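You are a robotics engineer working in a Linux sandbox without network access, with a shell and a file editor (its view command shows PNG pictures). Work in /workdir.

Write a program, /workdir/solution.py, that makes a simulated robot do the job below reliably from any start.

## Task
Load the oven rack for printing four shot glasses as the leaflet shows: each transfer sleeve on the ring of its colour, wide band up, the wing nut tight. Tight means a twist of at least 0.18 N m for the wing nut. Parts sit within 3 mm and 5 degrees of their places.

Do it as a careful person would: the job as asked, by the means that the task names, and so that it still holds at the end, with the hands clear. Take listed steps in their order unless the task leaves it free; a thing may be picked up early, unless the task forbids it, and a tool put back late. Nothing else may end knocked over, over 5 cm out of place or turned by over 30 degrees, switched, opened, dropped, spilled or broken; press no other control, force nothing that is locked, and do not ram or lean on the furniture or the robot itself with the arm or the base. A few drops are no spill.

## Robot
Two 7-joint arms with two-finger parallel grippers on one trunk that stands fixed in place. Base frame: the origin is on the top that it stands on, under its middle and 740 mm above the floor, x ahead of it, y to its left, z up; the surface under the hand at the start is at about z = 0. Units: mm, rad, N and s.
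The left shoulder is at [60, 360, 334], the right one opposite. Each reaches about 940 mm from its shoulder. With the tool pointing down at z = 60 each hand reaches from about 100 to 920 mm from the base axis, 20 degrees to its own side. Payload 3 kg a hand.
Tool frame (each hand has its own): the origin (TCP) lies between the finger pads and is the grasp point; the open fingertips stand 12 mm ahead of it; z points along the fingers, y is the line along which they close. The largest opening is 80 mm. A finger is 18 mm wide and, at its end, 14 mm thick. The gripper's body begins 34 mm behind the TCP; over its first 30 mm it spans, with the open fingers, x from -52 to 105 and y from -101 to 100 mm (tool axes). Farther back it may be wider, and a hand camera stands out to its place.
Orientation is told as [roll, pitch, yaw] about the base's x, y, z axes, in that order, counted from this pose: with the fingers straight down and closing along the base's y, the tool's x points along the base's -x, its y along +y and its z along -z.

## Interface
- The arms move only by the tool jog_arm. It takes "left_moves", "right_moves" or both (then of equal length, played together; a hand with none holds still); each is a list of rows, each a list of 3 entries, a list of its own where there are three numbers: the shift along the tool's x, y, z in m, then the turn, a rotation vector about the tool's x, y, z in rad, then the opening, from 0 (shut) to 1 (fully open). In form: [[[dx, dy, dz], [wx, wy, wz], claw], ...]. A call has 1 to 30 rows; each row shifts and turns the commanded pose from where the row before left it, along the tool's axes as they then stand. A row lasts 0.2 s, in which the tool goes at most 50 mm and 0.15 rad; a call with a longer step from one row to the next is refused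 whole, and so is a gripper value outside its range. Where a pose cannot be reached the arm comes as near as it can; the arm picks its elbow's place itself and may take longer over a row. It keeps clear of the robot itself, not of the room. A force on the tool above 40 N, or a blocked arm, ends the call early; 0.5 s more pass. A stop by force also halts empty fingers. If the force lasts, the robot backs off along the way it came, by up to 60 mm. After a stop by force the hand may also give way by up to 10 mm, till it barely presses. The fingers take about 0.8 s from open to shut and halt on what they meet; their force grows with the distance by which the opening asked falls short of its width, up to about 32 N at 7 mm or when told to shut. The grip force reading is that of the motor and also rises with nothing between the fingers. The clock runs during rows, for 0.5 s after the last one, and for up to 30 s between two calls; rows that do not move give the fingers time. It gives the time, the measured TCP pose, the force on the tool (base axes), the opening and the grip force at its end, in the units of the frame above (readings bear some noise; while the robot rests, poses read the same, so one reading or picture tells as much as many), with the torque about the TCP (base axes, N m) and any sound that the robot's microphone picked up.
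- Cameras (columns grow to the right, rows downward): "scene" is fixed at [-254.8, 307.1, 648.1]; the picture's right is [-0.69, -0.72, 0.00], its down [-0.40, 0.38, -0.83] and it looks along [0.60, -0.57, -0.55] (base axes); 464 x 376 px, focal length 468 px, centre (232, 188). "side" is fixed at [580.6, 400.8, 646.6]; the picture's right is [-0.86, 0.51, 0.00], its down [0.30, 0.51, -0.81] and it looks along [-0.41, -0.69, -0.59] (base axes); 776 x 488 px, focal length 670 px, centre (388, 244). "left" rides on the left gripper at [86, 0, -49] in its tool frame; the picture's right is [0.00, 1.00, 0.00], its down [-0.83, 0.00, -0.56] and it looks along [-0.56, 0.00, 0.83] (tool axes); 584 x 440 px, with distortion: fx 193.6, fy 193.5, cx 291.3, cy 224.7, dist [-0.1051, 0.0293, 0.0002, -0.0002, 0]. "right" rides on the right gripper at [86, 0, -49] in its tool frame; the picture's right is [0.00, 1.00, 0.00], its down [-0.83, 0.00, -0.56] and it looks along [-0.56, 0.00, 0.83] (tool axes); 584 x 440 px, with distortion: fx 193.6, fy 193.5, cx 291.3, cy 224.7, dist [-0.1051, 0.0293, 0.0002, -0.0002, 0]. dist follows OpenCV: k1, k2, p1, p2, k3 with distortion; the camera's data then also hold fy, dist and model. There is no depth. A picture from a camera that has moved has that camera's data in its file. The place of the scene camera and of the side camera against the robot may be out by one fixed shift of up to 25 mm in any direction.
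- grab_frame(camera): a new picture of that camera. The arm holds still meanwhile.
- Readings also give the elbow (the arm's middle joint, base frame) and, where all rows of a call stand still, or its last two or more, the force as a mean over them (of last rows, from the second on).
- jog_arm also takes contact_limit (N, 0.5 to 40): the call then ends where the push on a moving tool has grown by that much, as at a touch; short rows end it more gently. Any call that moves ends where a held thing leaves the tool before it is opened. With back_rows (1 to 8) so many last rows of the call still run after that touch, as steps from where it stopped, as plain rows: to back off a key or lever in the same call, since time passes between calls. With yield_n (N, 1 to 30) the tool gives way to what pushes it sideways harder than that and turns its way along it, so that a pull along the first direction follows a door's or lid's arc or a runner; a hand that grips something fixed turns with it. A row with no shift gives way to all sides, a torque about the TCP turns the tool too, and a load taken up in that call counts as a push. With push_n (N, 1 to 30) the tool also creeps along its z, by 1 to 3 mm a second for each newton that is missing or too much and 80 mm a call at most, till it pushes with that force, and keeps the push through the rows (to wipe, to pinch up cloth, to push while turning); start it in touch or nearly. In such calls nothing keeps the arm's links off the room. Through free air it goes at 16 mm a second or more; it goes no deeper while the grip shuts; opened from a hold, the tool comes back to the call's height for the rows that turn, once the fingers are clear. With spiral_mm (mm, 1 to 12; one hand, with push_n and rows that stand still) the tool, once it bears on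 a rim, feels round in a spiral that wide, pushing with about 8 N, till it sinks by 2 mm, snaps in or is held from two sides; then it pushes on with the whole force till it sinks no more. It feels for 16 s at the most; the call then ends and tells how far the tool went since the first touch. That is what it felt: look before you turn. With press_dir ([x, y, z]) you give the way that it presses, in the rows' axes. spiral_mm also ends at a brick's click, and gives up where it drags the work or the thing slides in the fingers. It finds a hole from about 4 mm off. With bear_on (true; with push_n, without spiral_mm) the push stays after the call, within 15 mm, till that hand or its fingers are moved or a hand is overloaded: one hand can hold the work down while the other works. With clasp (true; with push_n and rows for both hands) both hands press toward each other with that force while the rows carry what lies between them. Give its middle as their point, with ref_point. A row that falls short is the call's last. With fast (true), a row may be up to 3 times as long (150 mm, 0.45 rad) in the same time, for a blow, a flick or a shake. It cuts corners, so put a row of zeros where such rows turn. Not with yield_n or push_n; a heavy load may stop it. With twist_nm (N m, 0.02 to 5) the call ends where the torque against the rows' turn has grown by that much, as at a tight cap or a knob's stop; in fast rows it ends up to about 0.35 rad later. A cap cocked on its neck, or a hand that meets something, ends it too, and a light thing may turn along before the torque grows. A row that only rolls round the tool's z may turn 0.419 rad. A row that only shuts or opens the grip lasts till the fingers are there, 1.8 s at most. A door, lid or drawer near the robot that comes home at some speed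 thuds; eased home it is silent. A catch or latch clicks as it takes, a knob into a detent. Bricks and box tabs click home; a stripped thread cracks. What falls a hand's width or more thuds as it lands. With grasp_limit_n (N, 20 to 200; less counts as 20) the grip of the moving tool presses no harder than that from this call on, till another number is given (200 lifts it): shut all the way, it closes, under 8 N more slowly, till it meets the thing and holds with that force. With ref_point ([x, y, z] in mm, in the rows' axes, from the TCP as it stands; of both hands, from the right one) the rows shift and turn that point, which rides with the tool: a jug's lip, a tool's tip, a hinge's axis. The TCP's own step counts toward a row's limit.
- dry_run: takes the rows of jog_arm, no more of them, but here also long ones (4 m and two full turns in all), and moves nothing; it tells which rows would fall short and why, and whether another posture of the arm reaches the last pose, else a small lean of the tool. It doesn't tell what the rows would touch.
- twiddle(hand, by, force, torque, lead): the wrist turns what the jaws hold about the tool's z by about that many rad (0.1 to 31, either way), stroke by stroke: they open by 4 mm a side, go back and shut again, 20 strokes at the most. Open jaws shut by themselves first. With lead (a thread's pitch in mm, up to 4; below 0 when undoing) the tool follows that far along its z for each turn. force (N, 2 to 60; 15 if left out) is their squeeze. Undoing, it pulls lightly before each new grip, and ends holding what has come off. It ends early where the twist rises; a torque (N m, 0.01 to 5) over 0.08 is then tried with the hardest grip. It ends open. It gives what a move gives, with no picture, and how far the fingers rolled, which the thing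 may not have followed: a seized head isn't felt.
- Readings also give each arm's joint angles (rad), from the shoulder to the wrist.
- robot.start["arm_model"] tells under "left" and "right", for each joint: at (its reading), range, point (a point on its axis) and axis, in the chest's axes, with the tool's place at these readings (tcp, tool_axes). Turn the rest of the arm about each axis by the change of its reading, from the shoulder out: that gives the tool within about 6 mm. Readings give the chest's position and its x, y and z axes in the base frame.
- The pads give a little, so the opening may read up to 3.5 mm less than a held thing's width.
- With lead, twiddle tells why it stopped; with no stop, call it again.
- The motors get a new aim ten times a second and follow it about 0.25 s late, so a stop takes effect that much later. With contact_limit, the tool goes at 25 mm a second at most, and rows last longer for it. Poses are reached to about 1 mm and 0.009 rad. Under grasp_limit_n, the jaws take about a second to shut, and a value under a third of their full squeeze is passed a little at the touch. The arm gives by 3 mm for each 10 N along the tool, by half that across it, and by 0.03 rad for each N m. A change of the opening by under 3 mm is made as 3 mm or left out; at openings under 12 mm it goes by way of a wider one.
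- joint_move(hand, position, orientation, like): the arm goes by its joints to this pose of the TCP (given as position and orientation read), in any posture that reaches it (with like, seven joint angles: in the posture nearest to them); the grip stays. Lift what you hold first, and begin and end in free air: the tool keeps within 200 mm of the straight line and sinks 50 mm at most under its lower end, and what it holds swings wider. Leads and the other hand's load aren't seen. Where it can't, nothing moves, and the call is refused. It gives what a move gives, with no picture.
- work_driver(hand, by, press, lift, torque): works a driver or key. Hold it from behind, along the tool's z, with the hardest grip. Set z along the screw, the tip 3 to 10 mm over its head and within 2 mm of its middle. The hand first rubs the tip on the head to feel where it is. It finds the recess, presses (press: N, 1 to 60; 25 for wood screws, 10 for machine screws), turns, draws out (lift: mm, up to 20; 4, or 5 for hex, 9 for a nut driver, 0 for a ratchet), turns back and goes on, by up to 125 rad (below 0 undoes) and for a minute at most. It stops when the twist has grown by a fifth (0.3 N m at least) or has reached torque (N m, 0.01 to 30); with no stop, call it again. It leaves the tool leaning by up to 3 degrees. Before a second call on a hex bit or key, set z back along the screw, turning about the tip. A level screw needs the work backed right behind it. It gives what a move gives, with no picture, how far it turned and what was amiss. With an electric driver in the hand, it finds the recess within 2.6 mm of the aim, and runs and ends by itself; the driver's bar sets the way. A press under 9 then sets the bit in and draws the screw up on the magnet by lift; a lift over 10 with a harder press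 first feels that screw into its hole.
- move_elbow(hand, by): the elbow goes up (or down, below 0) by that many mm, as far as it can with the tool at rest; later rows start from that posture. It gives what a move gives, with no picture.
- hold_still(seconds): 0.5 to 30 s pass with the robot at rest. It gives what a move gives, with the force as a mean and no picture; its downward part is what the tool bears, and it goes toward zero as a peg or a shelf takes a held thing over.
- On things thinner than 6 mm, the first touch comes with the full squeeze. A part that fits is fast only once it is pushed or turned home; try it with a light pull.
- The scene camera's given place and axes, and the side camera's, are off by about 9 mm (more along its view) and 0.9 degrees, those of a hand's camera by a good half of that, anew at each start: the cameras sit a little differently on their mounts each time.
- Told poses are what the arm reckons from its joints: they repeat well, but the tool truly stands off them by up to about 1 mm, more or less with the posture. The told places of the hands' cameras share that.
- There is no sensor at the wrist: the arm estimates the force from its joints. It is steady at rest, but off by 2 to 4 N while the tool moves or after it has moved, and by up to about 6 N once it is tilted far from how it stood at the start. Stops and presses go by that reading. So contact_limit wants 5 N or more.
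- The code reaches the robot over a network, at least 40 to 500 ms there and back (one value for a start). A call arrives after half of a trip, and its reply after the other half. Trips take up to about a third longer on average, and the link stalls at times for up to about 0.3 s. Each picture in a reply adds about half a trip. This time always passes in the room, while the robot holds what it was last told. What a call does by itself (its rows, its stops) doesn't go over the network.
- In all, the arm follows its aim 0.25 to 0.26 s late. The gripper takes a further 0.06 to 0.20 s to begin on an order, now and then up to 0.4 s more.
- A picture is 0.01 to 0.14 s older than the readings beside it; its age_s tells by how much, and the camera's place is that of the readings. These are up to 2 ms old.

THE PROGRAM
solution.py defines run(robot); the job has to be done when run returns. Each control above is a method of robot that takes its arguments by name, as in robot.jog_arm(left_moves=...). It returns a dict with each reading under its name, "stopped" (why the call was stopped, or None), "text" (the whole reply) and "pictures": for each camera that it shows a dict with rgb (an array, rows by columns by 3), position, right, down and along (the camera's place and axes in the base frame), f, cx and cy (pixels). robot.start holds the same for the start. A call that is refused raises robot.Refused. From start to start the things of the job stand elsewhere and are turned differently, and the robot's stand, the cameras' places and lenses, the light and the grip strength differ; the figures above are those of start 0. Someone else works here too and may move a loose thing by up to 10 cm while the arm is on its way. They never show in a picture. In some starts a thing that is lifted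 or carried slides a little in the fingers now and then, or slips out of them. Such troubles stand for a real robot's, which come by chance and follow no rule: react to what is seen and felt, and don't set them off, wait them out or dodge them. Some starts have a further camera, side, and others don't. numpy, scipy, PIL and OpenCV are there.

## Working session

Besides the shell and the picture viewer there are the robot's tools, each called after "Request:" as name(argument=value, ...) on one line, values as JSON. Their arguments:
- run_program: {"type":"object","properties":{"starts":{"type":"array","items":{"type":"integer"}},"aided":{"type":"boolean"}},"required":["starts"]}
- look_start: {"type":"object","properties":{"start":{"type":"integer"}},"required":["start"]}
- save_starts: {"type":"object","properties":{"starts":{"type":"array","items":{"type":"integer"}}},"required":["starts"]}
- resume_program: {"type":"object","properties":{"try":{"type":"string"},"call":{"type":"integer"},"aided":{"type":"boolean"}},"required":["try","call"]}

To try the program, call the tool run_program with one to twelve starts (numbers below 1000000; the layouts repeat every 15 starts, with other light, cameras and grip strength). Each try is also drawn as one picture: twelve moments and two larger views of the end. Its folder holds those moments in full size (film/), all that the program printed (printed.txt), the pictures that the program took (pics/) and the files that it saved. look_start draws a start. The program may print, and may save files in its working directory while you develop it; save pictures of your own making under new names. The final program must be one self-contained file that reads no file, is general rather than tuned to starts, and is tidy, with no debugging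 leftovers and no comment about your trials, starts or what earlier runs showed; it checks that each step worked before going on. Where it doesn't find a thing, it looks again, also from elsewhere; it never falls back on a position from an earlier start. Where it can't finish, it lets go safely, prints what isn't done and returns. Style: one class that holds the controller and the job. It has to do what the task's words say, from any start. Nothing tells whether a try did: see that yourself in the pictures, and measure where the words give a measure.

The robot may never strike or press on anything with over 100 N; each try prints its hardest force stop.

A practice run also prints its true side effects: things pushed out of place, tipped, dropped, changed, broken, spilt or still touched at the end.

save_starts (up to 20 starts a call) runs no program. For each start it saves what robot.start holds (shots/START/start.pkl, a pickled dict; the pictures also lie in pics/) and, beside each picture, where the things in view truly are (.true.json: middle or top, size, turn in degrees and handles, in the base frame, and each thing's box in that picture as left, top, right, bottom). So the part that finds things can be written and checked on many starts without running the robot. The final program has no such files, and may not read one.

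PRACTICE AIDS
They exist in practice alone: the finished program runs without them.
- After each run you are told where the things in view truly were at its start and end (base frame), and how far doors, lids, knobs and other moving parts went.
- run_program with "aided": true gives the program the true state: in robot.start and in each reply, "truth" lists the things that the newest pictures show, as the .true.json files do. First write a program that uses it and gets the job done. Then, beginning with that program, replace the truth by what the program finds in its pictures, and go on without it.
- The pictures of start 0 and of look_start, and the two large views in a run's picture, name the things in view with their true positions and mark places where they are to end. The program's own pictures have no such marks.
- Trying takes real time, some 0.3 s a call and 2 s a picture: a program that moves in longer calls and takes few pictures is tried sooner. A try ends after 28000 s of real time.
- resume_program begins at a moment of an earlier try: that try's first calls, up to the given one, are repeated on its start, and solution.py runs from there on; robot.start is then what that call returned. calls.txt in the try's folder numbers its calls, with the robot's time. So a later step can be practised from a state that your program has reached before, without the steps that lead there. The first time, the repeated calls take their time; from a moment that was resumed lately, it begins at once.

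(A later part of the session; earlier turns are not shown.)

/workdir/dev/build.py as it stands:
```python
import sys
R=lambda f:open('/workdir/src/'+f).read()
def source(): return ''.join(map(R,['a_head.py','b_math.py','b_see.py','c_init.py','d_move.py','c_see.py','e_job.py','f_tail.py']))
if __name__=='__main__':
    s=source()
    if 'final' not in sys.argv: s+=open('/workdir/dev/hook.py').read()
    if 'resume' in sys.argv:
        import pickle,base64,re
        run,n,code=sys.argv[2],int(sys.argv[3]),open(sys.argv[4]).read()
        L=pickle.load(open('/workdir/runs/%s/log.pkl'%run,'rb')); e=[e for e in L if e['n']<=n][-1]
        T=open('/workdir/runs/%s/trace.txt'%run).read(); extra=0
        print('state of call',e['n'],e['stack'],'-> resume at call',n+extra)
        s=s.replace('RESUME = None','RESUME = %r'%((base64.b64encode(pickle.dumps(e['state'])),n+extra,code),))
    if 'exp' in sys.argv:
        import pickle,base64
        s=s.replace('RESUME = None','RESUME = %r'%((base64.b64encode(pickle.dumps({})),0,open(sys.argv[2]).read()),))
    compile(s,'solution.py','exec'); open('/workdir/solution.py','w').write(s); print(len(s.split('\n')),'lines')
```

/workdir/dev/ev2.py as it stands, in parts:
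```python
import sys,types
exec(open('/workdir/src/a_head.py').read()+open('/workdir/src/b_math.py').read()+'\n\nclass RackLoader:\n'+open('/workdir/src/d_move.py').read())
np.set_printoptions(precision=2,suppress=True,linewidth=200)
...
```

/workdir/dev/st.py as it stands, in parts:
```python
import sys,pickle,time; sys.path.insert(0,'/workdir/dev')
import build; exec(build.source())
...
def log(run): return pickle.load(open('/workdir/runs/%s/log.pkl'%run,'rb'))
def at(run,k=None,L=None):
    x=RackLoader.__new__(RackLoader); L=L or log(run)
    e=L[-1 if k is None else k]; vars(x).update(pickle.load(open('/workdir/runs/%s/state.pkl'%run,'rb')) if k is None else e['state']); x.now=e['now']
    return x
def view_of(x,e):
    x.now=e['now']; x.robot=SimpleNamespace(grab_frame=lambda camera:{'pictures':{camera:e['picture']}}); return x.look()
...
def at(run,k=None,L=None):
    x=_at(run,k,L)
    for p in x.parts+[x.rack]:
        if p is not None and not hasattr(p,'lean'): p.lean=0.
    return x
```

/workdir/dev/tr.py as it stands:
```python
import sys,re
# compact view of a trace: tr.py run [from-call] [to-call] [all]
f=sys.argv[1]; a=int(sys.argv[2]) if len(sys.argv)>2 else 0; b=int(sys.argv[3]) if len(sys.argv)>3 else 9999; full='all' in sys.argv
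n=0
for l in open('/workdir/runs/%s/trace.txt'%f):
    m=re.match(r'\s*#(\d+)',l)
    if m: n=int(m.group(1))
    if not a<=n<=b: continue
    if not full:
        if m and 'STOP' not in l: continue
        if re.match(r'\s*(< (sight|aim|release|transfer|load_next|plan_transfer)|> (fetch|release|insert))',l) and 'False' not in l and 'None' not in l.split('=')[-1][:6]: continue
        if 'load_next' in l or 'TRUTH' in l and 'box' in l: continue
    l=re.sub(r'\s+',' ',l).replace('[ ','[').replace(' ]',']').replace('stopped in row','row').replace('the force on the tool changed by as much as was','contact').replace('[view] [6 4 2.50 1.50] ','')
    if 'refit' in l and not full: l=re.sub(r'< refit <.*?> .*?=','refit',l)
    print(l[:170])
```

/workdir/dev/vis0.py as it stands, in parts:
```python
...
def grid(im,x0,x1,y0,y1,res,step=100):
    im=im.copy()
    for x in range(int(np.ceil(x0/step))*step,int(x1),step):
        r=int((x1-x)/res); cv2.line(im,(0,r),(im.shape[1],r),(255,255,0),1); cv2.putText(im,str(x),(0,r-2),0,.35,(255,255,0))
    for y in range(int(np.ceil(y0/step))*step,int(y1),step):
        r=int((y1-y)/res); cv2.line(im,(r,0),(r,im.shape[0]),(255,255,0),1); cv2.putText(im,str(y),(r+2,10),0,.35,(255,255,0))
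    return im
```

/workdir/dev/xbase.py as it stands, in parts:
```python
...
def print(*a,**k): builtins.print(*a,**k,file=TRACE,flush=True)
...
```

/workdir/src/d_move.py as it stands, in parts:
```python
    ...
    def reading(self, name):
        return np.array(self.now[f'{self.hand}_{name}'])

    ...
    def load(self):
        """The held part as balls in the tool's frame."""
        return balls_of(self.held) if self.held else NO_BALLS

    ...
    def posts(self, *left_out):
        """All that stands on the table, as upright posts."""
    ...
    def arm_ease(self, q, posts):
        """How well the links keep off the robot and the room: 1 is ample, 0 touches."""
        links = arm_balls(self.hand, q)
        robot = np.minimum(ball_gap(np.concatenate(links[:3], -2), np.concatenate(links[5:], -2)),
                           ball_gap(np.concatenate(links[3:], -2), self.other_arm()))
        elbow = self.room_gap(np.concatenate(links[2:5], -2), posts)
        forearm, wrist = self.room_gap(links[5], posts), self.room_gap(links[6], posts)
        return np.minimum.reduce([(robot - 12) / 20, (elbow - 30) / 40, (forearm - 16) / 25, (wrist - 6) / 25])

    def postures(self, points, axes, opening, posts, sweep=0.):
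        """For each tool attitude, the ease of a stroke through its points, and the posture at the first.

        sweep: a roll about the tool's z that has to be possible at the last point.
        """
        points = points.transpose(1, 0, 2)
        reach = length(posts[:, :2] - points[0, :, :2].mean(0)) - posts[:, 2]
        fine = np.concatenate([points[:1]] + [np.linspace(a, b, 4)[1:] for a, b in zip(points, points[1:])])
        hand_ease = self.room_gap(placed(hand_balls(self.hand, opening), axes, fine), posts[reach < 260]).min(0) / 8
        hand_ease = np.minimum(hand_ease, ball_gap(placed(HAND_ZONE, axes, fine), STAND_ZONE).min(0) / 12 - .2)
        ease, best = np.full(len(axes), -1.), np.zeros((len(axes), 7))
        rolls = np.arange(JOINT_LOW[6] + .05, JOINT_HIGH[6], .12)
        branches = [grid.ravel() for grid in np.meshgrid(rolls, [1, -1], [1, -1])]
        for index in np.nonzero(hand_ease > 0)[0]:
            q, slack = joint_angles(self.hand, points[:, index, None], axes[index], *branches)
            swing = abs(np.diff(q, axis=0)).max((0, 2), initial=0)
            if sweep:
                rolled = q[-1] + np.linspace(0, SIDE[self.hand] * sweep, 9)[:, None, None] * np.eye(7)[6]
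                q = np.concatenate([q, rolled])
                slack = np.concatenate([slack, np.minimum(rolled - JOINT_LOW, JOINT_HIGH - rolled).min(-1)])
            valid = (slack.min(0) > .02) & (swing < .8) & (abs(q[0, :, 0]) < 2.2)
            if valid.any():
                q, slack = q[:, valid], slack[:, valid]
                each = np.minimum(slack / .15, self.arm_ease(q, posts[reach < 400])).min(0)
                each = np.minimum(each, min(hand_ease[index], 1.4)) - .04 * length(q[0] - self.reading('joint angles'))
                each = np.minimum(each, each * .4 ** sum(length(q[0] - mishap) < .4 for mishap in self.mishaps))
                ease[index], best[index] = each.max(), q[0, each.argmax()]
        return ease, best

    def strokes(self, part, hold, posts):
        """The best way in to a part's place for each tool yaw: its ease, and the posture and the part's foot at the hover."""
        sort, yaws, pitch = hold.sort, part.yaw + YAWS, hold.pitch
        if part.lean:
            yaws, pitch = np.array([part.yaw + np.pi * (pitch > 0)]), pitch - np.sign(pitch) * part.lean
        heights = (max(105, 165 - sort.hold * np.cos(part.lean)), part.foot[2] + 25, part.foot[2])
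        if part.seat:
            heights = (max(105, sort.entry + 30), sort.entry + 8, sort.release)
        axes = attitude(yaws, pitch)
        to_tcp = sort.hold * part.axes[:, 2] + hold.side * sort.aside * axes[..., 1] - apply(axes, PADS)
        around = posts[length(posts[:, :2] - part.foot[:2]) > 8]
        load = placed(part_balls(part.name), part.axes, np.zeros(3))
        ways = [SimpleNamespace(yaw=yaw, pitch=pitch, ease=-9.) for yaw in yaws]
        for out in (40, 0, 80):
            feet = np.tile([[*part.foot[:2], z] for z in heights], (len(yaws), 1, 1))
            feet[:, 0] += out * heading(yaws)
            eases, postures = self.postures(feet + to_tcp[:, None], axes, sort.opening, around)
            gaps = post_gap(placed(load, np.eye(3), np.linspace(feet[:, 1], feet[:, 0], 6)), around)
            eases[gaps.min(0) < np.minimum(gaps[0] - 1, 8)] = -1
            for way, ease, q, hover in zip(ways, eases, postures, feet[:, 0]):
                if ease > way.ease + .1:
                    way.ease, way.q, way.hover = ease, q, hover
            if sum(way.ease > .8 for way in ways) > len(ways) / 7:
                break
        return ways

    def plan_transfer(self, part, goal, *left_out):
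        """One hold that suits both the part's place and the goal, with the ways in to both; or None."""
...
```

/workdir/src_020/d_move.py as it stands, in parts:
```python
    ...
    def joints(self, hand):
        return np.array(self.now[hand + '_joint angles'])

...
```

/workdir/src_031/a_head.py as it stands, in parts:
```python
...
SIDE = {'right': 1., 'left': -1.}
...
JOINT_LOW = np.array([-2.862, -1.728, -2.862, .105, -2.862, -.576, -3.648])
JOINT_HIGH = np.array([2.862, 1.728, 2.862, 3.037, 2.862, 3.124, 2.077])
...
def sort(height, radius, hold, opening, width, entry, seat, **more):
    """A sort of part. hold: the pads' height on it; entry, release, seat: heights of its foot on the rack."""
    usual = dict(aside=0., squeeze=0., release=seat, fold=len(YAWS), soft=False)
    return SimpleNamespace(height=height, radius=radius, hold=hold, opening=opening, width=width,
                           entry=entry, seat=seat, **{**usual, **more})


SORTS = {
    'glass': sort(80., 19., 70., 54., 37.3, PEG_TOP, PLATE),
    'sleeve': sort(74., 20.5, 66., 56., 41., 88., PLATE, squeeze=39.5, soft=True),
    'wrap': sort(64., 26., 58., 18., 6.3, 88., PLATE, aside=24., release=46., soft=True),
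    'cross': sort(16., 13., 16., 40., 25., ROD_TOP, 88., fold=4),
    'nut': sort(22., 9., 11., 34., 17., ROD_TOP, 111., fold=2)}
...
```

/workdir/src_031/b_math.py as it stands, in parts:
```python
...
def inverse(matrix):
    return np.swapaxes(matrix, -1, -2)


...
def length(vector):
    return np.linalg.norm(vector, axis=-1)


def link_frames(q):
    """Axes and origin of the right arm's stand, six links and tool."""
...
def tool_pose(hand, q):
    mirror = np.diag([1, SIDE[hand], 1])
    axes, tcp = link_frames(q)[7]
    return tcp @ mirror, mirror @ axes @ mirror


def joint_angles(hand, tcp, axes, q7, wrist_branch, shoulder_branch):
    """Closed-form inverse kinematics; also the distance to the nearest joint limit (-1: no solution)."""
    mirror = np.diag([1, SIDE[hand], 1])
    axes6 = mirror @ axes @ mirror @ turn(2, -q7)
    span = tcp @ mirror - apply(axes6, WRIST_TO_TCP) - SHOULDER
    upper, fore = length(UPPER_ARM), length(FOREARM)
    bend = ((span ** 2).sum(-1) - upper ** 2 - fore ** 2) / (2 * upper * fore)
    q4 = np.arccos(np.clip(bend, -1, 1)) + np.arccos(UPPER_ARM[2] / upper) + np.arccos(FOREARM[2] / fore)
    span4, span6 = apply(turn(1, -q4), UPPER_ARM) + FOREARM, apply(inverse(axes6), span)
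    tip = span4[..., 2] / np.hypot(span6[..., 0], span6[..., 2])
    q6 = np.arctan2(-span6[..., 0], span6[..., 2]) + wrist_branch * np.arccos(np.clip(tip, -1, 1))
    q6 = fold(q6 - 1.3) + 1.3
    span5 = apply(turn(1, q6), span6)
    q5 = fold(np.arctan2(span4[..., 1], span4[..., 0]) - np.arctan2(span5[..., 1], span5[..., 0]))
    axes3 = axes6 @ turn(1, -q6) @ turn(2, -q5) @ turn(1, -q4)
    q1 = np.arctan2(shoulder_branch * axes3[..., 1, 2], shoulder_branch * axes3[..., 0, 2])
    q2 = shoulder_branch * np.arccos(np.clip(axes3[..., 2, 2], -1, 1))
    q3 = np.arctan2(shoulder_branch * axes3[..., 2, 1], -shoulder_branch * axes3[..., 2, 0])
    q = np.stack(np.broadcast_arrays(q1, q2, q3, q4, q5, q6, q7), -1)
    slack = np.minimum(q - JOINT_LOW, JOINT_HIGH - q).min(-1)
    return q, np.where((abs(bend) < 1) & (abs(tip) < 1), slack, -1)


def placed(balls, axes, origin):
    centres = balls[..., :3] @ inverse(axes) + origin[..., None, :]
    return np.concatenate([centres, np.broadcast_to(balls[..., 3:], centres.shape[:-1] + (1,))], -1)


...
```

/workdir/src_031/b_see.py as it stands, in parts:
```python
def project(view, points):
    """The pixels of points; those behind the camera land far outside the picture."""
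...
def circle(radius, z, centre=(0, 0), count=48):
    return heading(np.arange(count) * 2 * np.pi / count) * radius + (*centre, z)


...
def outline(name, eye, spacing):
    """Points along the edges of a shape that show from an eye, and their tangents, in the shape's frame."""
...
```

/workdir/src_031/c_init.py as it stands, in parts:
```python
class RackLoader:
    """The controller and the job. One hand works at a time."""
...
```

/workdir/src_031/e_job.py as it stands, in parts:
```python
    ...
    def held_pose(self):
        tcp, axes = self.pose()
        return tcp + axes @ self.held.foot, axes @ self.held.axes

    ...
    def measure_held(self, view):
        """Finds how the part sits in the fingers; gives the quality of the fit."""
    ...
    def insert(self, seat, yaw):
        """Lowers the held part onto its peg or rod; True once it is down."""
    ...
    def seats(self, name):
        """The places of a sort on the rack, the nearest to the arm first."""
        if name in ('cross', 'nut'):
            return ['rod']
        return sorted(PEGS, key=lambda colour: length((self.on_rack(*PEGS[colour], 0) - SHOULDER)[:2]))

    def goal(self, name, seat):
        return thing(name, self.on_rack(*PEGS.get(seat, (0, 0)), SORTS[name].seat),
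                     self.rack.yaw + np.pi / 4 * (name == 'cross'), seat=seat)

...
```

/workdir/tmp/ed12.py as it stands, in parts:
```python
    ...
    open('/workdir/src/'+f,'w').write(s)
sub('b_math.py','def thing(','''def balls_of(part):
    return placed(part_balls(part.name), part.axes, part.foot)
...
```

```bash
cd /workdir && python - <<'E'
import sys; sys.path.insert(0,'/workdir/dev'); from sub import sub
sub('b_math.py', '''def placed(balls, axes, origin):''', '''def glide(hand, q, shift):
    """The postures after a straight shift of the tool, which the robot makes with the least motion of its joints.

    Also their distance to the nearest joint limit on the way (-1: out of reach).
    """
    (axes, start), slack = link_frames(q)[7], np.inf
    for share in (.15, .35, .55, .75, .9, 1, 1):
        frames = link_frames(q)
        spin, tcp = axes @ inverse(frames[7][0]), frames[7][1]
        pivots = np.stack([link[..., 2 - joint % 2] for joint, (link, _) in enumerate(frames[1:])], -2)
        rates = np.concatenate([np.cross(pivots, np.stack([tcp - origin for _, origin in frames[1:]], -2)) / 300, pivots], -1)
        miss = np.concatenate([(start + share * shift * (1, SIDE[hand], 1) - tcp) / 300,
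                               (spin - inverse(spin))[..., [2, 0, 1], [1, 2, 0]] / 2], -1)
        q = q + (rates @ np.linalg.solve(inverse(rates) @ rates + 1e-4 * np.eye(6), miss[..., None]))[..., 0]
        slack = np.minimum(slack, slack_of(q))
    return q, np.where(length(miss) < .01, slack, -1)


def placed(balls, axes, origin):''',
'''    slack = np.minimum(q - JOINT_LOW, JOINT_HIGH - q).min(-1)
    return q, np.where((abs(bend) < 1) & (abs(tip) < 1), slack, -1)''',
'''    return q, np.where((abs(bend) < 1) & (abs(tip) < 1), slack_of(q), -1)''',
'''def joint_angles(hand,''','''def slack_of(q):
    return np.minimum(q - JOINT_LOW, JOINT_HIGH - q).min(-1)


def joint_angles(hand,''')
s=open('/workdir/src/d_move.py').read()
a=s.index("        ease, best = np.full(len(axes), -1.)"); b=s.index("    def strokes(")
s=s[:a]+'''        rolls = np.arange(JOINT_LOW[6] + .05, JOINT_HIGH[6], .12)
        branches = [grid.ravel() for grid in np.meshgrid(rolls, [1, -1], [1, -1])]
        q, slack = joint_angles(self.hand, points[0, :, None], axes[:, None], *branches)
        valid = (slack > .02) & (abs(q[..., 0]) < 2.2) & (hand_ease > 0)[:, None]
        which, q, slack = np.nonzero(valid)[0], [q[valid]], slack[valid]
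        for shift in np.diff(points, axis=0):
            after, left = glide(self.hand, q[-1], shift[which])
            q, slack = q + [after], np.where(abs(after - q[-1]).max(-1) < .9, np.minimum(slack, left), -1)
        if sweep:
            q += [q[-1] + SIDE[self.hand] * roll * np.eye(7)[6] for roll in np.linspace(0, sweep, 9)[1:]]
        q, slack = np.array(q), np.minimum(slack, slack_of(q[-1]))
        ease, best = np.full(len(axes), -1.), np.zeros((len(axes), 7))
        for index in np.unique(which[slack > .02]):
            rows = (which == index) & (slack > .02)
            starts, each = q[0, rows], np.minimum(slack[rows] / .15, self.arm_ease(q[:, rows], posts[reach < 400]).min(0))
            each = np.minimum(each, min(hand_ease[index], 1.4)) - .04 * length(starts - self.reading('joint angles'))
            each = np.minimum(each, each * .4 ** sum(length(starts - mishap) < .4 for mishap in self.mishaps))
            ease[index], best[index] = each.max(), starts[each.argmax()]
        return ease, best

'''+s[b:]
s=s.replace("(elbow - 30) / 40, (forearm - 16) / 25","(elbow - 25) / 35, (forearm - 14) / 25")
open('/workdir/src/d_move.py','w').write(s)
E
cat > tmp/t25.py <<'E'
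exec(open('/workdir/dev/st.py').read())
P=np.array(pickle.load(open('/workdir/tmp/pairs.pkl','rb'))); qa,qb=P[:,0],P[:,1]
ta,Ra=tool_pose('right',qa); tb,Rb=tool_pose('right',qb); same=length(Rotation.from_matrix(Rb@inverse(Ra)).as_rotvec())<.03
q,s=glide('right',qa,tb-ta); el=lambda q: link_frames(q)[4][1]
print(same.sum(),np.percentile(length(el(q)-el(qb))[same],[50,75,90,97,100]),np.sort(s[same])[:8])
for run in sys.argv[1:]:
    L=log(run); k=next(i for i,e in enumerate(L) if 'fetch' in e['stack']); x=at(run,k,L); del L
    t=time.time(); out=[]
    for name in SORTS:
        for p in [p for p in x.parts if p.name==name]:
            seat=p.colour or x.seats(name)[0]
            h=x.plan_transfer(p,x.goal(name,seat)); out.append('%s:%s'%(name[0],'%.2f/%d'%(h.ease,h.rank) if h else '-'))
    print(run,' '.join(out),'%.0fs'%(time.time()-t))
E
python tmp/t25.py 032_start45 032_start43 032_start41; mv src src_new; cp -r src_031 src; sed -i 's/^q,s=glide.*/#&/; s/^print(same/#&/' tmp/t25.py;  python tmp/t25.py 032_start45 032_start43 032_start41; rm -r src; mv src_new src
```

```text
176 [ 2.44  4.06  5.57  8.21 41.67] [-1.    0.03  0.03  0.06  0.08  0.09  0.09  0.09]
032_start45 g:0.59/3 g:0.59/3 g:0.59/3 g:0.59/3 s:1.36/0 s:0.81/0 s:- s:0.97/0 w:0.69/1 w:0.69/1 w:0.69/1 w:0.69/1 c:1.10/0 n:1.06/0 14s
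032_start43 g:0.60/1 g:0.26/1 g:0.60/1 g:0.60/1 s:0.50/1 s:0.17/1 s:0.59/0 s:0.98/1 w:0.64/0 w:0.64/0 w:0.64/0 w:0.64/0 c:1.18/0 n:0.87/0 13s
032_start41 g:0.74/1 g:0.74/1 g:0.74/1 g:0.58/1 s:1.30/0 s:0.40/1 s:0.93/0 s:0.63/1 w:0.67/3 w:0.81/0 w:0.81/0 w:0.81/0 c:0.44/2 n:0.82/0 16s
032_start45 g:0.59/3 g:0.59/3 g:0.59/3 g:0.59/3 s:1.36/0 s:0.81/0 s:- s:1.14/0 w:0.75/1 w:0.75/1 w:0.75/1 w:0.75/1 c:0.98/0 n:1.06/0 12s
032_start43 g:0.64/1 g:0.30/1 g:0.64/1 g:0.64/1 s:0.72/1 s:0.18/1 s:0.59/0 s:0.98/1 w:0.59/0 w:0.59/0 w:0.59/0 w:0.59/0 c:0.65/0 n:0.91/0 10s
032_start41 g:0.79/1 g:0.79/1 g:0.79/1 g:0.63/1 s:1.30/0 s:0.40/1 s:0.93/0 s:0.83/1 w:0.77/3 w:0.79/0 w:0.79/0 w:0.79/0 c:0.47/2 n:0.82/0 13s
```

```bash
cd /workdir && df -h . | tail -1; ls runs/*/log.pkl | wc -l; cat > tmp/t26.py <<'E'
exec(open('/workdir/dev/st.py').read())
import glob,os
NM={'glass':'glass','sleeve':'sleeve','wrap':'wrap','cross':'cross','nut':'nut'}
out=[]; rng=np.random.default_rng(0)
for f in sorted(glob.glob('/workdir/runs/*/log.pkl')):
    run=f.split('/')[-2]
    if not 24<=int(run[:3]): continue
    L=log(run); n=0
    for k,e in enumerate(L):
        h=e['state'].get('held')
        if h is None or not hasattr(h,'foot'): continue
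        x=RackLoader.__new__(RackLoader); vars(x).update(e['state']); x.now=e['now']
        foot,axes=x.held_pose(); mid=foot+axes[:,2]*SORTS[h.name].height/2
        T=[t for t in e['truth'] if h.name in t['name'] and 'tilt' in t]
        if not T: continue
        t=min(T,key=lambda t:length(t['centre']-mid)); err=length(t['centre']-mid); dt=abs(t['tilt']-np.degrees(np.arccos(min(axes[2,2],1))))
        if err>40: continue
        if err>4.5 or dt>3.5 or rng.random()<.06:
            if not hasattr(h,'lean'): h.lean=0.
            if not hasattr(h,'sort'): h.sort=SORTS[h.name]
            out.append(dict(run=run,k=k,e=e,t=t,err=err,dt=dt)); n+=1
    del L
pickle.dump(out,open('/workdir/tmp/held.pkl','wb')); print(len(out), sum(o['err']>4.5 or o['dt']>3.5 for o in out))
E
python tmp/t26.py
```

```text
/dev/vda        252G  7.6G   74G  10% /
76
114 43
```

```bash
cd /workdir && cat > tmp/t27.py <<'E'
exec(open('/workdir/dev/st.py').read())
import copy as C
S=pickle.load(open('/workdir/tmp/held.pkl','rb'))
def mk(o):
    x=RackLoader.__new__(RackLoader); vars(x).update(C.deepcopy(o['e']['state'])); v=view_of(x,o['e']); return x,v
def errs(x,o):
    foot,axes=x.held_pose(); mid=foot+axes[:,2]*SORTS[x.held.name].height/2
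    return mid-o['t']['centre'], np.degrees(np.arccos(min(axes[2,2],1)))
if __name__=='__main__':
  for i,o in enumerate(S):
    x,v=mk(o); e0,t0=errs(x,o); q,ch=x.measure_held(v); e1,t1=errs(x,o)
    if o['err']>4.5 or o['dt']>3.5 or length(e1)>3.5:
        print(i,o['run'],o['k'],x.held.name,o['e']['stack'][-2],'true tilt',o['t']['tilt'],'prior',e0.round(),'%.0f'%t0,'-> ',e1.round(),'%.0f q%.2f'%(t1,q),'BAD' if length(e1)>3.5 or abs(t1-o['t']['tilt'])>3 else '')
E
python tmp/t27.py
```

```text
14 026_start13 70 sleeve transfer true tilt 0 prior [-0.  1.  5.] 0 ->  [0. 0. 3.] 0 q0.56 BAD
15 026_start13 112 cross transfer true tilt 1 prior [ 0. -1.  6.] 0 ->  [ 0. -1. -1.] 1 q0.67 
17 026_start3 89 wrap insert true tilt 4 prior [ 2. -1. -1.] 0 ->  [-1.  0.  1.] 3 q0.50 
18 026_start3 95 wrap insert true tilt 5 prior [ 3. -1.  1.] 1 ->  [ 0. -1.  0.] 5 q0.60 
21 027_start17 51 sleeve transfer true tilt 1 prior [-1.  0. 18.] 0 ->  [-2.  0.  0.] 1 q0.71 
22 027_start17 90 wrap transfer true tilt 6 prior [2. 1. 3.] 0 ->  [-1. -1. -0.] 6 q0.64 
24 027_start17 104 wrap insert true tilt 7 prior [2. 1. 0.] 3 ->  [-1. -0. -0.] 7 q0.62 
29 027_start20 30 glass insert true tilt 4 prior [ 4. -1. -0.] 0 ->  [ 3. -2. -0.] 1 q0.55 BAD
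30 027_start20 31 glass insert true tilt 5 prior [ 2. -2. -1.] 0 ->  [ 2. -2. -1.] 0 q0.59 BAD
31 027_start20 32 glass insert true tilt 5 prior [ 3. -2. -1.] 0 ->  [ 3. -1. -1.] 0 q0.58 BAD
32 027_start20 33 glass insert true tilt 4 prior [ 3. -1. -1.] 0 ->  [ 3. -1. -1.] 0 q0.57 BAD
33 027_start20 34 glass insert true tilt 4 prior [ 3. -1. -1.] 0 ->  [ 3. -1. -1.] 1 q0.52 BAD
40 030_start0 29 wrap transfer true tilt 0 prior [-0. -1.  6.] 0 ->  [-6. -1.  8.] 2 q0.54 BAD
42 030_start5 12 glass deliver true tilt 84 prior [-3. -3. -1.] 90 ->  [-1. -1. -2.] 87 q0.63 
47 031_start12 190 wrap transfer true tilt 4 prior [-1.  1.  1.] 0 ->  [-0. -0.  1.] 4 q0.67 
49 031_start14 225 wrap deliver true tilt 179 prior [ 1.  1. -0.] 0 ->  [ 1.  1. -0.] 0 q0.28 BAD
50 031_start14 229 wrap transfer true tilt 178 prior [-1.  0. -1.] 0 ->  [-0.  1.  1.] 1 q0.45 BAD
51 031_start14 230 wrap insert true tilt 178 prior [-1.  1.  1.] 1 ->  [-0.  1.  1.] 2 q0.60 BAD
52 031_start14 231 wrap insert true tilt 180 prior [1. 1. 1.] 0 ->  [0. 1. 1.] 0 q0.66 BAD
53 031_start14 232 wrap insert true tilt 180 prior [-0.  1.  1.] 0 ->  [0. 1. 1.] 0 q0.65 BAD
56 031_start2 76 glass insert true tilt 4 prior [-1.  0.  2.] 0 ->  [-1.  0.  2.] 2 q0.60 
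57 031_start2 77 glass insert true tilt 6 prior [-0.  1.  2.] 0 ->  [0. 1. 2.] 1 q0.61 BAD
58 031_start2 78 glass insert true tilt 8 prior [1. 0. 1.] 0 ->  [1. 1. 1.] 1 q0.62 BAD
59 031_start2 79 glass insert true tilt 7 prior [0. 0. 2.] 0 ->  [1. 0. 2.] 0 q0.63 BAD
60 031_start2 80 glass insert true tilt 7 prior [1. 1. 1.] 0 ->  [1. 0. 1.] 0 q0.63 BAD
61 031_start2 81 glass deliver true tilt 5 prior [ 0. -0.  1.] 1 ->  [1. 1. 1.] 1 q0.67 BAD
62 031_start2 117 sleeve insert true tilt 1 prior [-1.  1.  5.] 0 ->  [-1.  1.  5.] 0 q0.65 BAD
63 031_start2 118 sleeve insert true tilt 1 prior [-0.  0.  5.] 0 ->  [-1.  0.  5.] 0 q0.62 BAD
64 031_start2 119 sleeve insert true tilt 1 prior [-2.  1.  4.] 0 ->  [-2.  1.  5.] 0 q0.65 BAD
65 031_start2 120 sleeve insert true tilt 1 prior [-2.  1.  5.] 0 ->  [-2.  1.  5.] 0 q0.62 BAD
72 031_start9 135 sleeve insert true tilt 0 prior [ 0. -0.  3.] 0 ->  [-0. -1.  4.] 0 q0.66 BAD
80 032_start41 13 glass deliver true tilt 11 prior [-5.  2.  9.] 1 ->  [-4.  3.  9.] 2 q0.36 BAD
82 032_start42 24 glass insert true tilt 2 prior [ 1. -1. -5.] 0 ->  [ 2. -2. -5.] 0 q0.61 BAD
84 032_start42 94 wrap insert true tilt 4 prior [-1. -1.  1.] 0 ->  [-1. -1.  1.] 1 q0.41 BAD
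86 032_start43 13 glass transfer true tilt 4 prior [ 2.  1. -1.] 0 ->  [ 1.  1. -2.] 0 q0.64 BAD
87 032_start43 14 glass insert true tilt 4 prior [-0. -1. -1.] 0 ->  [-2. -3. -0.] 1 q0.73 BAD
88 032_start43 15 glass insert true tilt 5 prior [-2. -3. -1.] 0 ->  [-2. -3. -2.] 0 q0.74 BAD
89 032_start43 16 glass insert true tilt 5 prior [-2. -3. -2.] 0 ->  [-2. -3. -2.] 0 q0.75 BAD
90 032_start43 17 glass insert true tilt 5 prior [-2. -3. -2.] 0 ->  [-2. -3. -2.] 0 q0.75 BAD
91 032_start43 18 glass insert true tilt 5 prior [-3. -3. -2.] 0 ->  [-2. -3. -2.] 0 q0.73 BAD
92 032_start43 19 glass insert true tilt 5 prior [-2. -3. -2.] 0 ->  [-2. -3. -2.] 0 q0.73 BAD
99 032_start44 110 wrap transfer true tilt 4 prior [ 1. -2. -1.] 0 ->  [-0. -0. -0.] 4 q0.59 
108 032_start47 53 sleeve insert true tilt 1 prior [0. 0. 5.] 1 ->  [0. 0. 5.] 0 q0.66 BAD
109 032_start47 56 sleeve insert true tilt 1 prior [ 1. -0.  5.] 0 ->  [0. 0. 5.] 0 q0.66 BAD
111 032_start47 74 sleeve insert true tilt 1 prior [1. 1. 4.] 0 ->  [1. 1. 4.] 1 q0.64 BAD
```

```bash
cd /workdir && python dev/tr.py 032_start43 30 62 all | cut -c1-190 | grep -v "refit\|sight\|pic "; cat > tmp/t28.py <<'E'
exec(open('/workdir/tmp/t27.py').read().split("if __name__")[0])
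ims=[]
for i in map(int,sys.argv[1:]):
    o=S[i]; x,v=mk(o); x.measure_held(v); foot,axes=x.held_pose()
    pts,_=outline(x.held.name,(v.eye-foot)@axes,.02); px=project(v,foot+pts@axes.T)
    c=px.mean(0).astype(int); im=np.ascontiguousarray(o['e']['picture']['rgb'][...,::-1]); x0,y0=c[0]-75,c[1]-80
    crop=cv2.resize(im[y0:y0+160,x0:x0+150],None,fx=3,fy=3,interpolation=cv2.INTER_CUBIC)
    for p in px: cv2.circle(crop,tuple(((p-(x0,y0)+.5)*3).astype(int)),1,(0,0,255),-1)
    ims.append(crop)
cv2.imwrite('/workdir/tmp/o.png',np.hstack(ims))
E
python tmp/t28.py 80 88 58
```

```text
 #30 jog_a r t67 [284.2, -381.1, 119.4] [0, 50, 37] F [-1.0, 0.8, -14.8] Tz 0.18 w 7.4 17.8 
 #31 jog_a r t69 [284.2, -381.6, 109.4] [0, 50, 37] F [0.5, -2.7, -4.5] Tz 0.05 w 7.4 18.2 
 #32 jog_a r t71 [283.9, -381.3, 109.5] [0, 50, 38] F [1.7, 1.2, 1.4] Tz 0.08 w 30.4 0.1 
 #33 jog_a r t73 [284.1, -380.6, 152.3] [-1, 50, 37] F [0.6, 0.7, 3.4] Tz 0.07 w 30.4 0.1 
 TRUTH oven rack [282.0, -383.0, 59.0] yaw -90.0 tilt 0 [0.0, 118.0] 
 < shift_rack = True (11s) 
 > plan_next glass [orange pink blue green] 
 < plan_transfer <glass [419.23 -525.6 -0.] y0 q0.68> <glass [238.65 -340.47 8.] y-0 @orange> = {sort={height=80.00 radius=19.00 hold=70.00 opening=54.00 width=37.30 entr
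 < plan_next = [<glass [419.23 -525.6 -0.] y0 q0.68> <glass [238.65 -340.47 8.] y-0 @orange> {sort={height=80.00 radius=19.00 hold=70.00 opening=54.00 width=37.30 entry=3
 > transfer <glass [419.23 -525.6 -0.] y0 q0.68> <glass [238.65 -340.47 8.] y-0 @orange> {sort={height=80.00 radius=19.00 hold=70.00 opening=54.00 width=37.30 entry=38.00
 > fetch <glass [419.23 -525.6 -0.] y0 q0.68> {sort={height=80.00 radius=19.00 hold=70.00 opening=54.00 width=37.30 entry=38.00 seat=8.00 aside=0.00 squeeze=0.00 release=
 #35 joint r t78 [416.0, -527.0, 178.6] [0, 42, -157] F [0.4, -1.3, 0.3] Tz 0.08 w 30.4 0.0 q [-1.9, -0.9, 1.3, 2.8, 1.8, 1.4, 0.9] 
 #36 jog_a r t80 [416.3, -526.9, 178.7] [0, 42, -158] F [-0.9, -0.1, 1.0] Tz -0.05 w 54.4 0.2 
 #38 jog_a r t82 [416.4, -527.5, 98.2] [0, 42, -158] F [2.5, -0.2, 1.9] Tz 0.21 w 54.4 0.1 
 #40 jog_a r t84 [416.2, -527.6, 96.4] [0, 42, -157] F [-0.7, -1.2, 1.9] Tz 0.2 w 54.4 0.1 
 #41 jog_a r t86 [415.6, -525.9, 73.7] [0, 42, -158] F [-0.8, -2.7, 0.4] Tz 0.17 w 54.4 0.0 {'contact_limit': 7} 
 #42 jog_a r t88 [415.9, -526.2, 73.7] [0, 42, -158] F [-0.4, -0.9, 1.7] Tz -0.02 w 37.4 43.1 
 #43 jog_a r t89 [416.0, -525.6, 98.3] [0, 42, -157] F [1.0, -0.1, 1.3] Tz -0.07 w 37.4 42.9 
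 #44 jog_a r t91 [416.9, -527.2, 179.0] [0, 42, -157] F [-0.7, 0.6, -0.6] Tz -0.04 w 37.1 42.7 
 TRUTH white shot glass [418.0, -527.0, 146.0] yaw -89.0 tilt 4 [104.0, 187.0] 
 < measure_held view = [0.64 [0.82 -0.29 -1.38 0. 0.1 0.]] 
 < fetch = True (8s) 
 > deliver <glass [419.38 -525.49 -0.] y0 q0.68> <glass [238.65 -340.47 8.] y-0 @orange> {yaw=0.78 pitch=0.73 ease=0.69 hover=[266.97 -312.22 105.]} -2.75 
 #46 joint r t94 [377.9, -538.4, 269.0] [10, 25, -142] F [0.0, -1.7, -1.4] Tz 0.03 w 37.1 42.1 q [-1.4, -0.8, 0.8, 2.8, 1.2, 1.1, 1.1] 
 #47 joint r t96 [381.5, -357.4, 199.7] [-32, 24, -85] F [-0.3, 1.9, 0.4] Tz 0.26 w 37.1 42.7 q [-1.6, -0.5, 1.4, 2.5, 0.6, 1.5, 0.8] 
 REFUSED joint_move [459.79103284222646, -210.59520338664456, 267.1656655632395] it found no way there; nothing moved 
 #48 joint r t98 [415.4, -292.6, 209.1] [-23, 31, -45] F [0.7, 0.9, 0.6] Tz 0.13 w 37.1 42.5 q [-1.6, -0.3, 1.7, 2.3, 0.3, 1.5, 0.5] 
 #49 joint r t100 [460.1, -210.6, 267.4] [-7, 25, -2] F [-1.3, 0.0, -0.2] Tz 0.16 w 36.8 40.8 q [-1.6, 0.0, 1.9, 2.2, 0.0, 1.4, 0.3] 
 #50 joint r t102 [269.1, -309.8, 178.4] [0, 42, 45] F [0.8, 0.1, -1.0] Tz 0.14 w 36.8 41.2 q [-1.7, 0.5, 2.1, 2.8, -0.6, 1.5, 0.2] 
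 > insert orange -2.75 
 TRUTH white shot glass [268.0, -311.0, 144.0] yaw 117.0 tilt 4 [103.0, 186.0] 
 < measure_held view = [0.73 [-2.29 -0.27 0.3 -0. 0.36 -0.]] 
 < aim orange = [239.02 -340.44 7.94] 
 #52 jog_a r t105 [241.5, -336.5, 119.5] [0, 42, 45] F [0.6, 1.3, -0.3] Tz 0.21 w 36.8 41.7 
 TRUTH white shot glass [240.0, -337.0, 86.0] yaw 117.0 tilt 5 [44.0, 128.0] 
 TRUTH key ring box [220.0, -53.0, 13.0] yaw -92.0 tilt 0 [0.0, 26.0] 
 < measure_held view = [0.74 [0.02 0.16 -0.55 -0.02 0.07 -0.]] 
 < aim orange = [238.98 -340.25 7.9] 
 #54 jog_a r t106 [242.4, -337.0, 120.6] [0, 42, 45] F [0.7, 1.8, 0.8] Tz 0.23 w 36.8 41.5 
 < measure_held view = [0.75 [-0.35 0.08 -0.37 -0.04 0.02 -0.]] 
 < aim orange = [238.9 -340.13 7.82] 
 #56 jog_a r t108 [243.1, -336.5, 120.6] [0, 41, 45] F [-0.3, 0.7, 0.4] Tz 0.19 w 36.8 41.7 
 TRUTH white shot glass [242.0, -337.0, 87.0] yaw 117.0 tilt 5 [45.0, 129.0] 
 < measure_held view = [0.75 [-0.1 -0.02 0.02 -0.03 0. -0.]] 
 < aim orange = [238.91 -340.37 8.06] 
 #58 jog_a r t110 [242.1, -335.6, 121.5] [0, 41, 45] F [-1.7, -0.3, 1.9] Tz 0.17 w 36.8 41.7 
 #59 jog_a r t112 [241.8, -336.3, 113.2] [0, 42, 45] F [1.3, -0.5, 3.3] Tz 0.07 w 36.8 40.5 {'contact_limit': 6} STOP row 5 (right hand): contact asked; the commanded pos
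 #60 jog_a r t113 [242.7, -336.8, 120.8] [0, 41, 45] F [1.5, 0.6, 0.2] Tz 0.09 w 36.8 41.5 
 < measure_held view = [0.73 [0.07 -0.29 0.05 -0.02 -0.04 -0.]] 
 < aim orange = [238.99 -340.34 8.] 
 #62 jog_a r t115 [241.8, -336.1, 120.4] [0, 41, 45] F [0.9, 0.8, 0.5] Tz 0.16 w 36.8 41.3 
```

View /workdir/tmp/o.png

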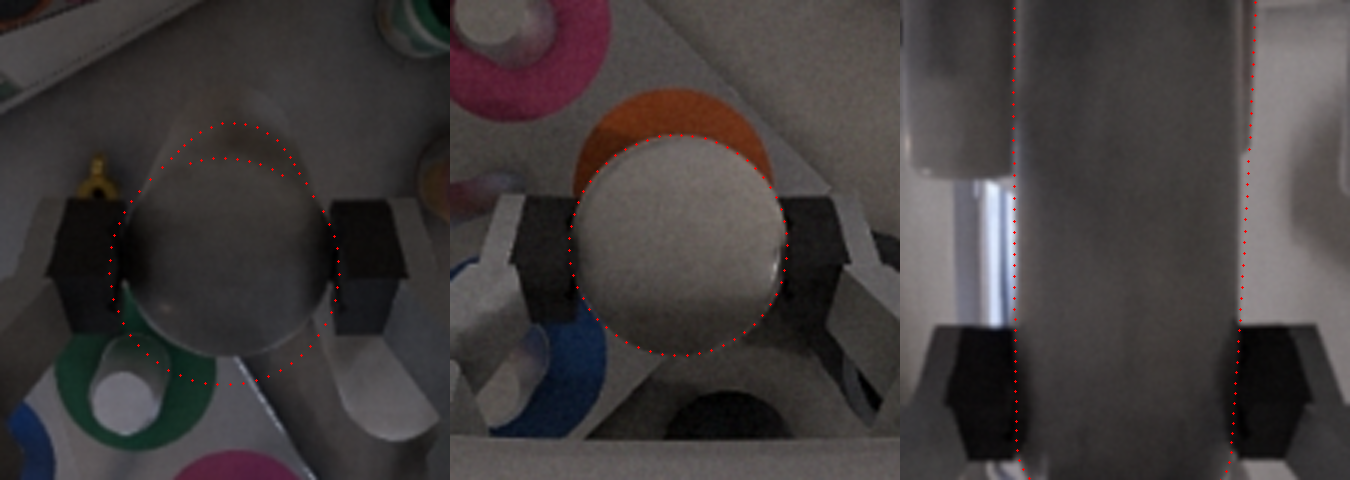

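```bash
cd /workdir && python dev/tr.py 032_start43 62 76 all | cut -c1-170 | grep -v "refit\|sight\|pic \|aim "; echo; grep -n "pic \[5[0-9]\]" runs/032_start47/trace.txt | head -10; python dev/tr.py 032_start47 168 200 all | cut -c1-170 | grep -v "refit\|sight\|pic \|aim "
```

```text
 #62 jog_a r t115 [241.8, -336.1, 120.4] [0, 41, 45] F [0.9, 0.8, 0.5] Tz 0.16 w 36.8 41.3 
 < measure_held view = [0.73 [0.29 -0.26 0.05 -0. 0.02 -0.]] 
 #64 jog_a r t118 [242.3, -336.4, 113.2] [0, 42, 45] F [-0.6, 1.0, 2.9] Tz 0.27 w 36.8 40.8 {'contact_limit': 6} STOP row 5 (right hand): contact asked; the commanded pos
 #65 jog_a r t126 [241.1, -337.2, 82.4] [0, 43, 45] F [0.4, -0.7, 2.1] Tz 0.26 w 36.8 41.5 {'push_n': 8, 'spiral_mm': 3, 'press_dir': [-0.6653779534537483, -0.00298601863
 TRUTH white shot glass [238.0, -340.0, 48.0] yaw 118.0 tilt 1 [8.0, 88.0] 
 < measure_held view = [0.73 [-0.07 0.55 -0.48 0.08 -0.07 -0.]] 
 #67 jog_a r t127 [240.0, -338.5, 82.9] [0, 41, 45] F [1.3, 1.1, 3.0] Tz 0.2 w 36.8 42.0 
 < insert = True (17s) 
 #68 jog_a r t129 [240.0, -338.6, 82.8] [0, 41, 45] F [1.0, 0.4, 0.8] Tz 0.22 w 53.8 0.1 
 #69 jog_a r t130 [239.3, -338.0, 121.1] [0, 41, 45] F [-0.5, 0.8, 2.5] Tz 0.17 w 53.8 0.0 
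 #70 jog_a r t132 [270.4, -308.1, 181.5] [0, 42, 45] F [1.4, 0.4, 2.7] Tz 0.08 w 53.8 0.1 
 < deliver = True (24s) 
 < transfer = True (32s) 
 < load_next glass [orange pink blue green] = True (33s) 
 > plan_next glass [pink blue green] 
 < plan_transfer <glass [438.1 -470.48 -0.] y-0 q0.64> <glass [239.22 -426.26 8.01] y-0 @pink> = {sort={height=80.00 radius=19.00 hold=70.00 opening=54.00 width=37.30 ent
 < plan_next = [<glass [438.1 -470.48 -0.] y-0 q0.64> <glass [239.22 -426.26 8.01] y-0 @pink> {sort={height=80.00 radius=19.00 hold=70.00 opening=54.00 width=37.30 entry=
 > transfer <glass [438.1 -470.48 -0.] y-0 q0.64> <glass [239.22 -426.26 8.01] y-0 @pink> {sort={height=80.00 radius=19.00 hold=70.00 opening=54.00 width=37.30 entry=38.0
 > fetch <glass [438.1 -470.48 -0.] y-0 q0.64> {sort={height=80.00 radius=19.00 hold=70.00 opening=54.00 width=37.30 entry=38.00 seat=8.00 aside=0.00 squeeze=0.00 release
 #72 joint r t136 [401.8, -351.1, 135.7] [15, 33, 92] F [1.2, 0.6, 1.2] Tz 0.13 w 53.8 0.0 q [-1.3, -0.0, 1.6, 2.7, -0.6, 1.0, -0.9] 
 #73 joint r t137 [443.5, -428.3, 179.2] [0, 34, 82] F [1.7, 0.3, 2.9] Tz 0.04 w 53.8 0.1 q [-1.1, -0.3, 1.2, 2.7, -0.5, 0.7, -1.0] 
 #74 jog_a r t138 [443.3, -428.2, 179.0] [0, 34, 82] F [1.6, 0.5, 2.9] Tz 0.05 w 53.8 0.1 
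 #76 jog_a r t141 [440.1, -467.8, 98.6] [0, 34, 83] F [-0.1, -0.2, 3.0] Tz 0.28 w 53.8 0.1 

356:      #165 pic [50]
363:      #169 pic [51]
368:      #171 pic [52]
373:      #173 pic [53]
380:      #177 pic [54]
386:      #179 pic [55]
391:      #181 pic [56]
405:      #189 pic [57]
414:      #195 pic [58]
422:      #198 pic [59]
 #168 jog_a r t244 [237.4, -321.9, 157.9] [0, 43, -42] F [-0.9, -1.1, 1.5] Tz -0.32 w 41.0 5.4 
 < measure_held view = [0.70 [-0.64 -0.32 2.24 -0.26 0.03 -0.]] 
 #170 jog_a r t246 [237.9, -321.5, 155.7] [1, 43, -42] F [-1.6, -1.0, 2.4] Tz -0.21 w 41.0 5.8 
 < measure_held view = [0.68 [0.29 0.23 0.14 0.07 -0.18 -0.]] 
 #172 jog_a r t247 [237.9, -321.5, 155.7] [0, 43, -42] F [-1.2, -1.0, 2.0] Tz -0.23 w 41.0 5.7 
 < measure_held view = [0.66 [0.04 -0.02 0.09 0.07 0.18 -0.]] 
 #174 jog_a r t249 [236.7, -321.1, 144.2] [1, 43, -42] F [0.3, -1.2, 2.0] Tz -0.14 w 41.0 6.2 {'contact_limit': 6} 
 #175 jog_a r t253 [237.3, -321.1, 72.2] [1, 43, -42] F [-0.3, -0.8, 1.9] Tz -0.27 w 41.0 5.8 {'contact_limit': 6} STOP row 4 (right hand): contact asked; the commanded p
 #176 jog_a r t256 [237.9, -323.0, 155.8] [0, 43, -42] F [-0.1, -1.0, 0.5] Tz -0.08 w 41.0 6.1 
 TRUTH flower transfer sleeve [233.0, -318.0, 129.0] yaw -144.0 tilt 1 [92.0, 166.0] 
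 < measure_held view = [0.66 [-0.07 0.35 0.42 0.31 -0.15 -0.]] 
 #178 jog_a r t258 [237.8, -321.1, 154.4] [0, 43, -42] F [0.3, -1.2, 0.8] Tz -0.13 w 41.0 5.7 
 < measure_held view = [0.68 [0.31 -0.21 0.68 0.1 -0. 0.]] 
 #180 jog_a r t259 [237.3, -322.1, 154.8] [0, 43, -42] F [0.5, -1.1, 1.0] Tz -0.1 w 41.0 5.6 
 < measure_held view = [0.66 [-0.81 0.13 -0.47 -0.01 0.06 -0.]] 
 #182 jog_a r t261 [237.8, -321.5, 144.0] [0, 43, -42] F [1.1, -1.7, 2.3] Tz -0.13 w 41.0 5.3 {'contact_limit': 6} 
 #183 jog_a r t265 [237.6, -321.8, 72.6] [1, 43, -42] F [-0.2, -1.5, 3.1] Tz -0.05 w 41.0 5.9 {'contact_limit': 6} STOP row 4 (right hand): contact asked; the commanded p
 #184 jog_a r t268 [237.8, -321.7, 155.2] [-1, 43, -43] F [-0.4, -1.6, 0.9] Tz -0.27 w 41.0 5.3 
 < insert = False (38s) 
 #185 jog_a r t270 [237.3, -322.5, 177.4] [0, 43, -43] F [-0.2, -1.7, 0.9] Tz -0.23 w 41.0 5.8 
 #186 jog_a r t271 [267.0, -347.8, 177.4] [0, 43, -42] F [-0.9, -1.8, 0.7] Tz -0.13 w 41.0 5.8 
 < deliver = False (41s) 
 > deliver <sleeve:pink [219.54 -494.32 -0.] y0 q0.51> <sleeve:pink [219.54 -494.32 -0.] y0 q0.51> {yaw=0.52 pitch=0.73 ease=0.58 hover=[254. -476.27 105.]} 0.00 
 #187 joint r t273 [306.7, -351.2, 282.7] [12, 19, -21] F [0.1, -1.6, 0.5] Tz 0.0 w 41.0 5.2 q [-1.3, -1.3, 0.9, 2.8, 0.9, 1.9, -0.6] 
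 #188 joint r t275 [256.6, -474.9, 175.1] [0, 42, 30] F [2.2, -0.4, 1.7] Tz -0.11 w 41.0 5.8 q [-1.3, -1.2, 1.5, 2.9, 0.7, 1.3, -1.4] 
 TRUTH flower transfer sleeve [251.0, -478.0, 149.0] yaw -71.0 tilt 1 [111.0, 186.0] 
 < measure_held view = [0.61 [1.94 -0.56 -2.32 -0.4 0.54 0.]] 
 #190 jog_a r t277 [224.6, -491.4, 86.6] [1, 43, 30] F [1.7, -0.8, 0.7] Tz 0.02 w 41.0 6.2 
 #191 jog_a r t279 [224.2, -491.6, 63.1] [1, 42, 30] F [1.4, 0.7, 1.6] Tz -0.02 w 40.7 4.9 {'contact_limit': 6} STOP row 2 (right hand): contact asked; the commanded pose
 < stand [219.54 -494.32 -0.] 0.00 = True (3s) 
 #192 jog_a r t280 [224.3, -491.6, 63.1] [1, 42, 30] F [1.4, 0.7, 1.7] Tz -0.05 w 55.4 0.2 
 #193 jog_a r t282 [224.7, -491.8, 88.1] [1, 43, 30] F [2.3, -1.7, -0.7] Tz -0.14 w 55.4 0.0 
 #194 jog_a r t283 [258.5, -473.4, 167.2] [1, 43, 30] F [1.9, -0.4, 1.3] Tz -0.11 w 55.4 0.0 
 < deliver = True (8s) 
 #196 jog_a r t285 [258.4, -473.4, 166.9] [1, 43, 30] F [1.9, -0.4, 1.7] Tz -0.15 w 55.4 0.0 
 < transfer = False (56s) 
 < load_next sleeve [pink orange green blue] = False (57s) 
 > survey sleeve 
 #197 joint r t287 [411.4, -430.3, 393.3] [0, 5, 0] F [0.6, -0.1, 0.4] Tz -0.06 w 55.4 0.1 q [-1.5, -1.1, 0.9, 2.4, 0.7, 1.7, -0.9] 
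 #199 joint r t290 [348.0, -340.3, 389.4] [0, 8, 0] F [0.5, -0.5, 1.1] Tz 0.03 w 55.4 0.0 q [-0.6, -0.9, 0.5, 2.6, 0.4, 1.6, -0.4] 
```

```bash
cd /workdir && for r in runs/032_*; do echo $r $(grep -c "< insert  = False" $r/trace.txt) $(grep -c "> survey" $r/trace.txt) spirals $(grep -c "spiral_mm" $r/trace.txt) relays $(grep -c "> relay" $r/trace.txt) fetchfail $(grep -c "< fetch  = False" $r/trace.txt) delivfail $(grep -c "< deliver  = False" $r/trace.txt) stands $(grep -c "< stand" $r/trace.txt); done
```

```text
runs/032_start39 0 1 spirals 0 relays 0 fetchfail 0 delivfail 0 stands 0
runs/032_start40 0 2 spirals 0 relays 0 fetchfail 0 delivfail 1 stands 0
runs/032_start41 1 1 spirals 0 relays 0 fetchfail 0 delivfail 2 stands 1
runs/032_start42 0 1 spirals 0 relays 0 fetchfail 0 delivfail 0 stands 0
runs/032_start43 0 2 spirals 1 relays 2 fetchfail 1 delivfail 0 stands 0
runs/032_start44 0 2 spirals 0 relays 0 fetchfail 1 delivfail 0 stands 0
runs/032_start45 0 2 spirals 0 relays 3 fetchfail 1 delivfail 0 stands 1
runs/032_start47 1 2 spirals 0 relays 0 fetchfail 0 delivfail 1 stands 1
```

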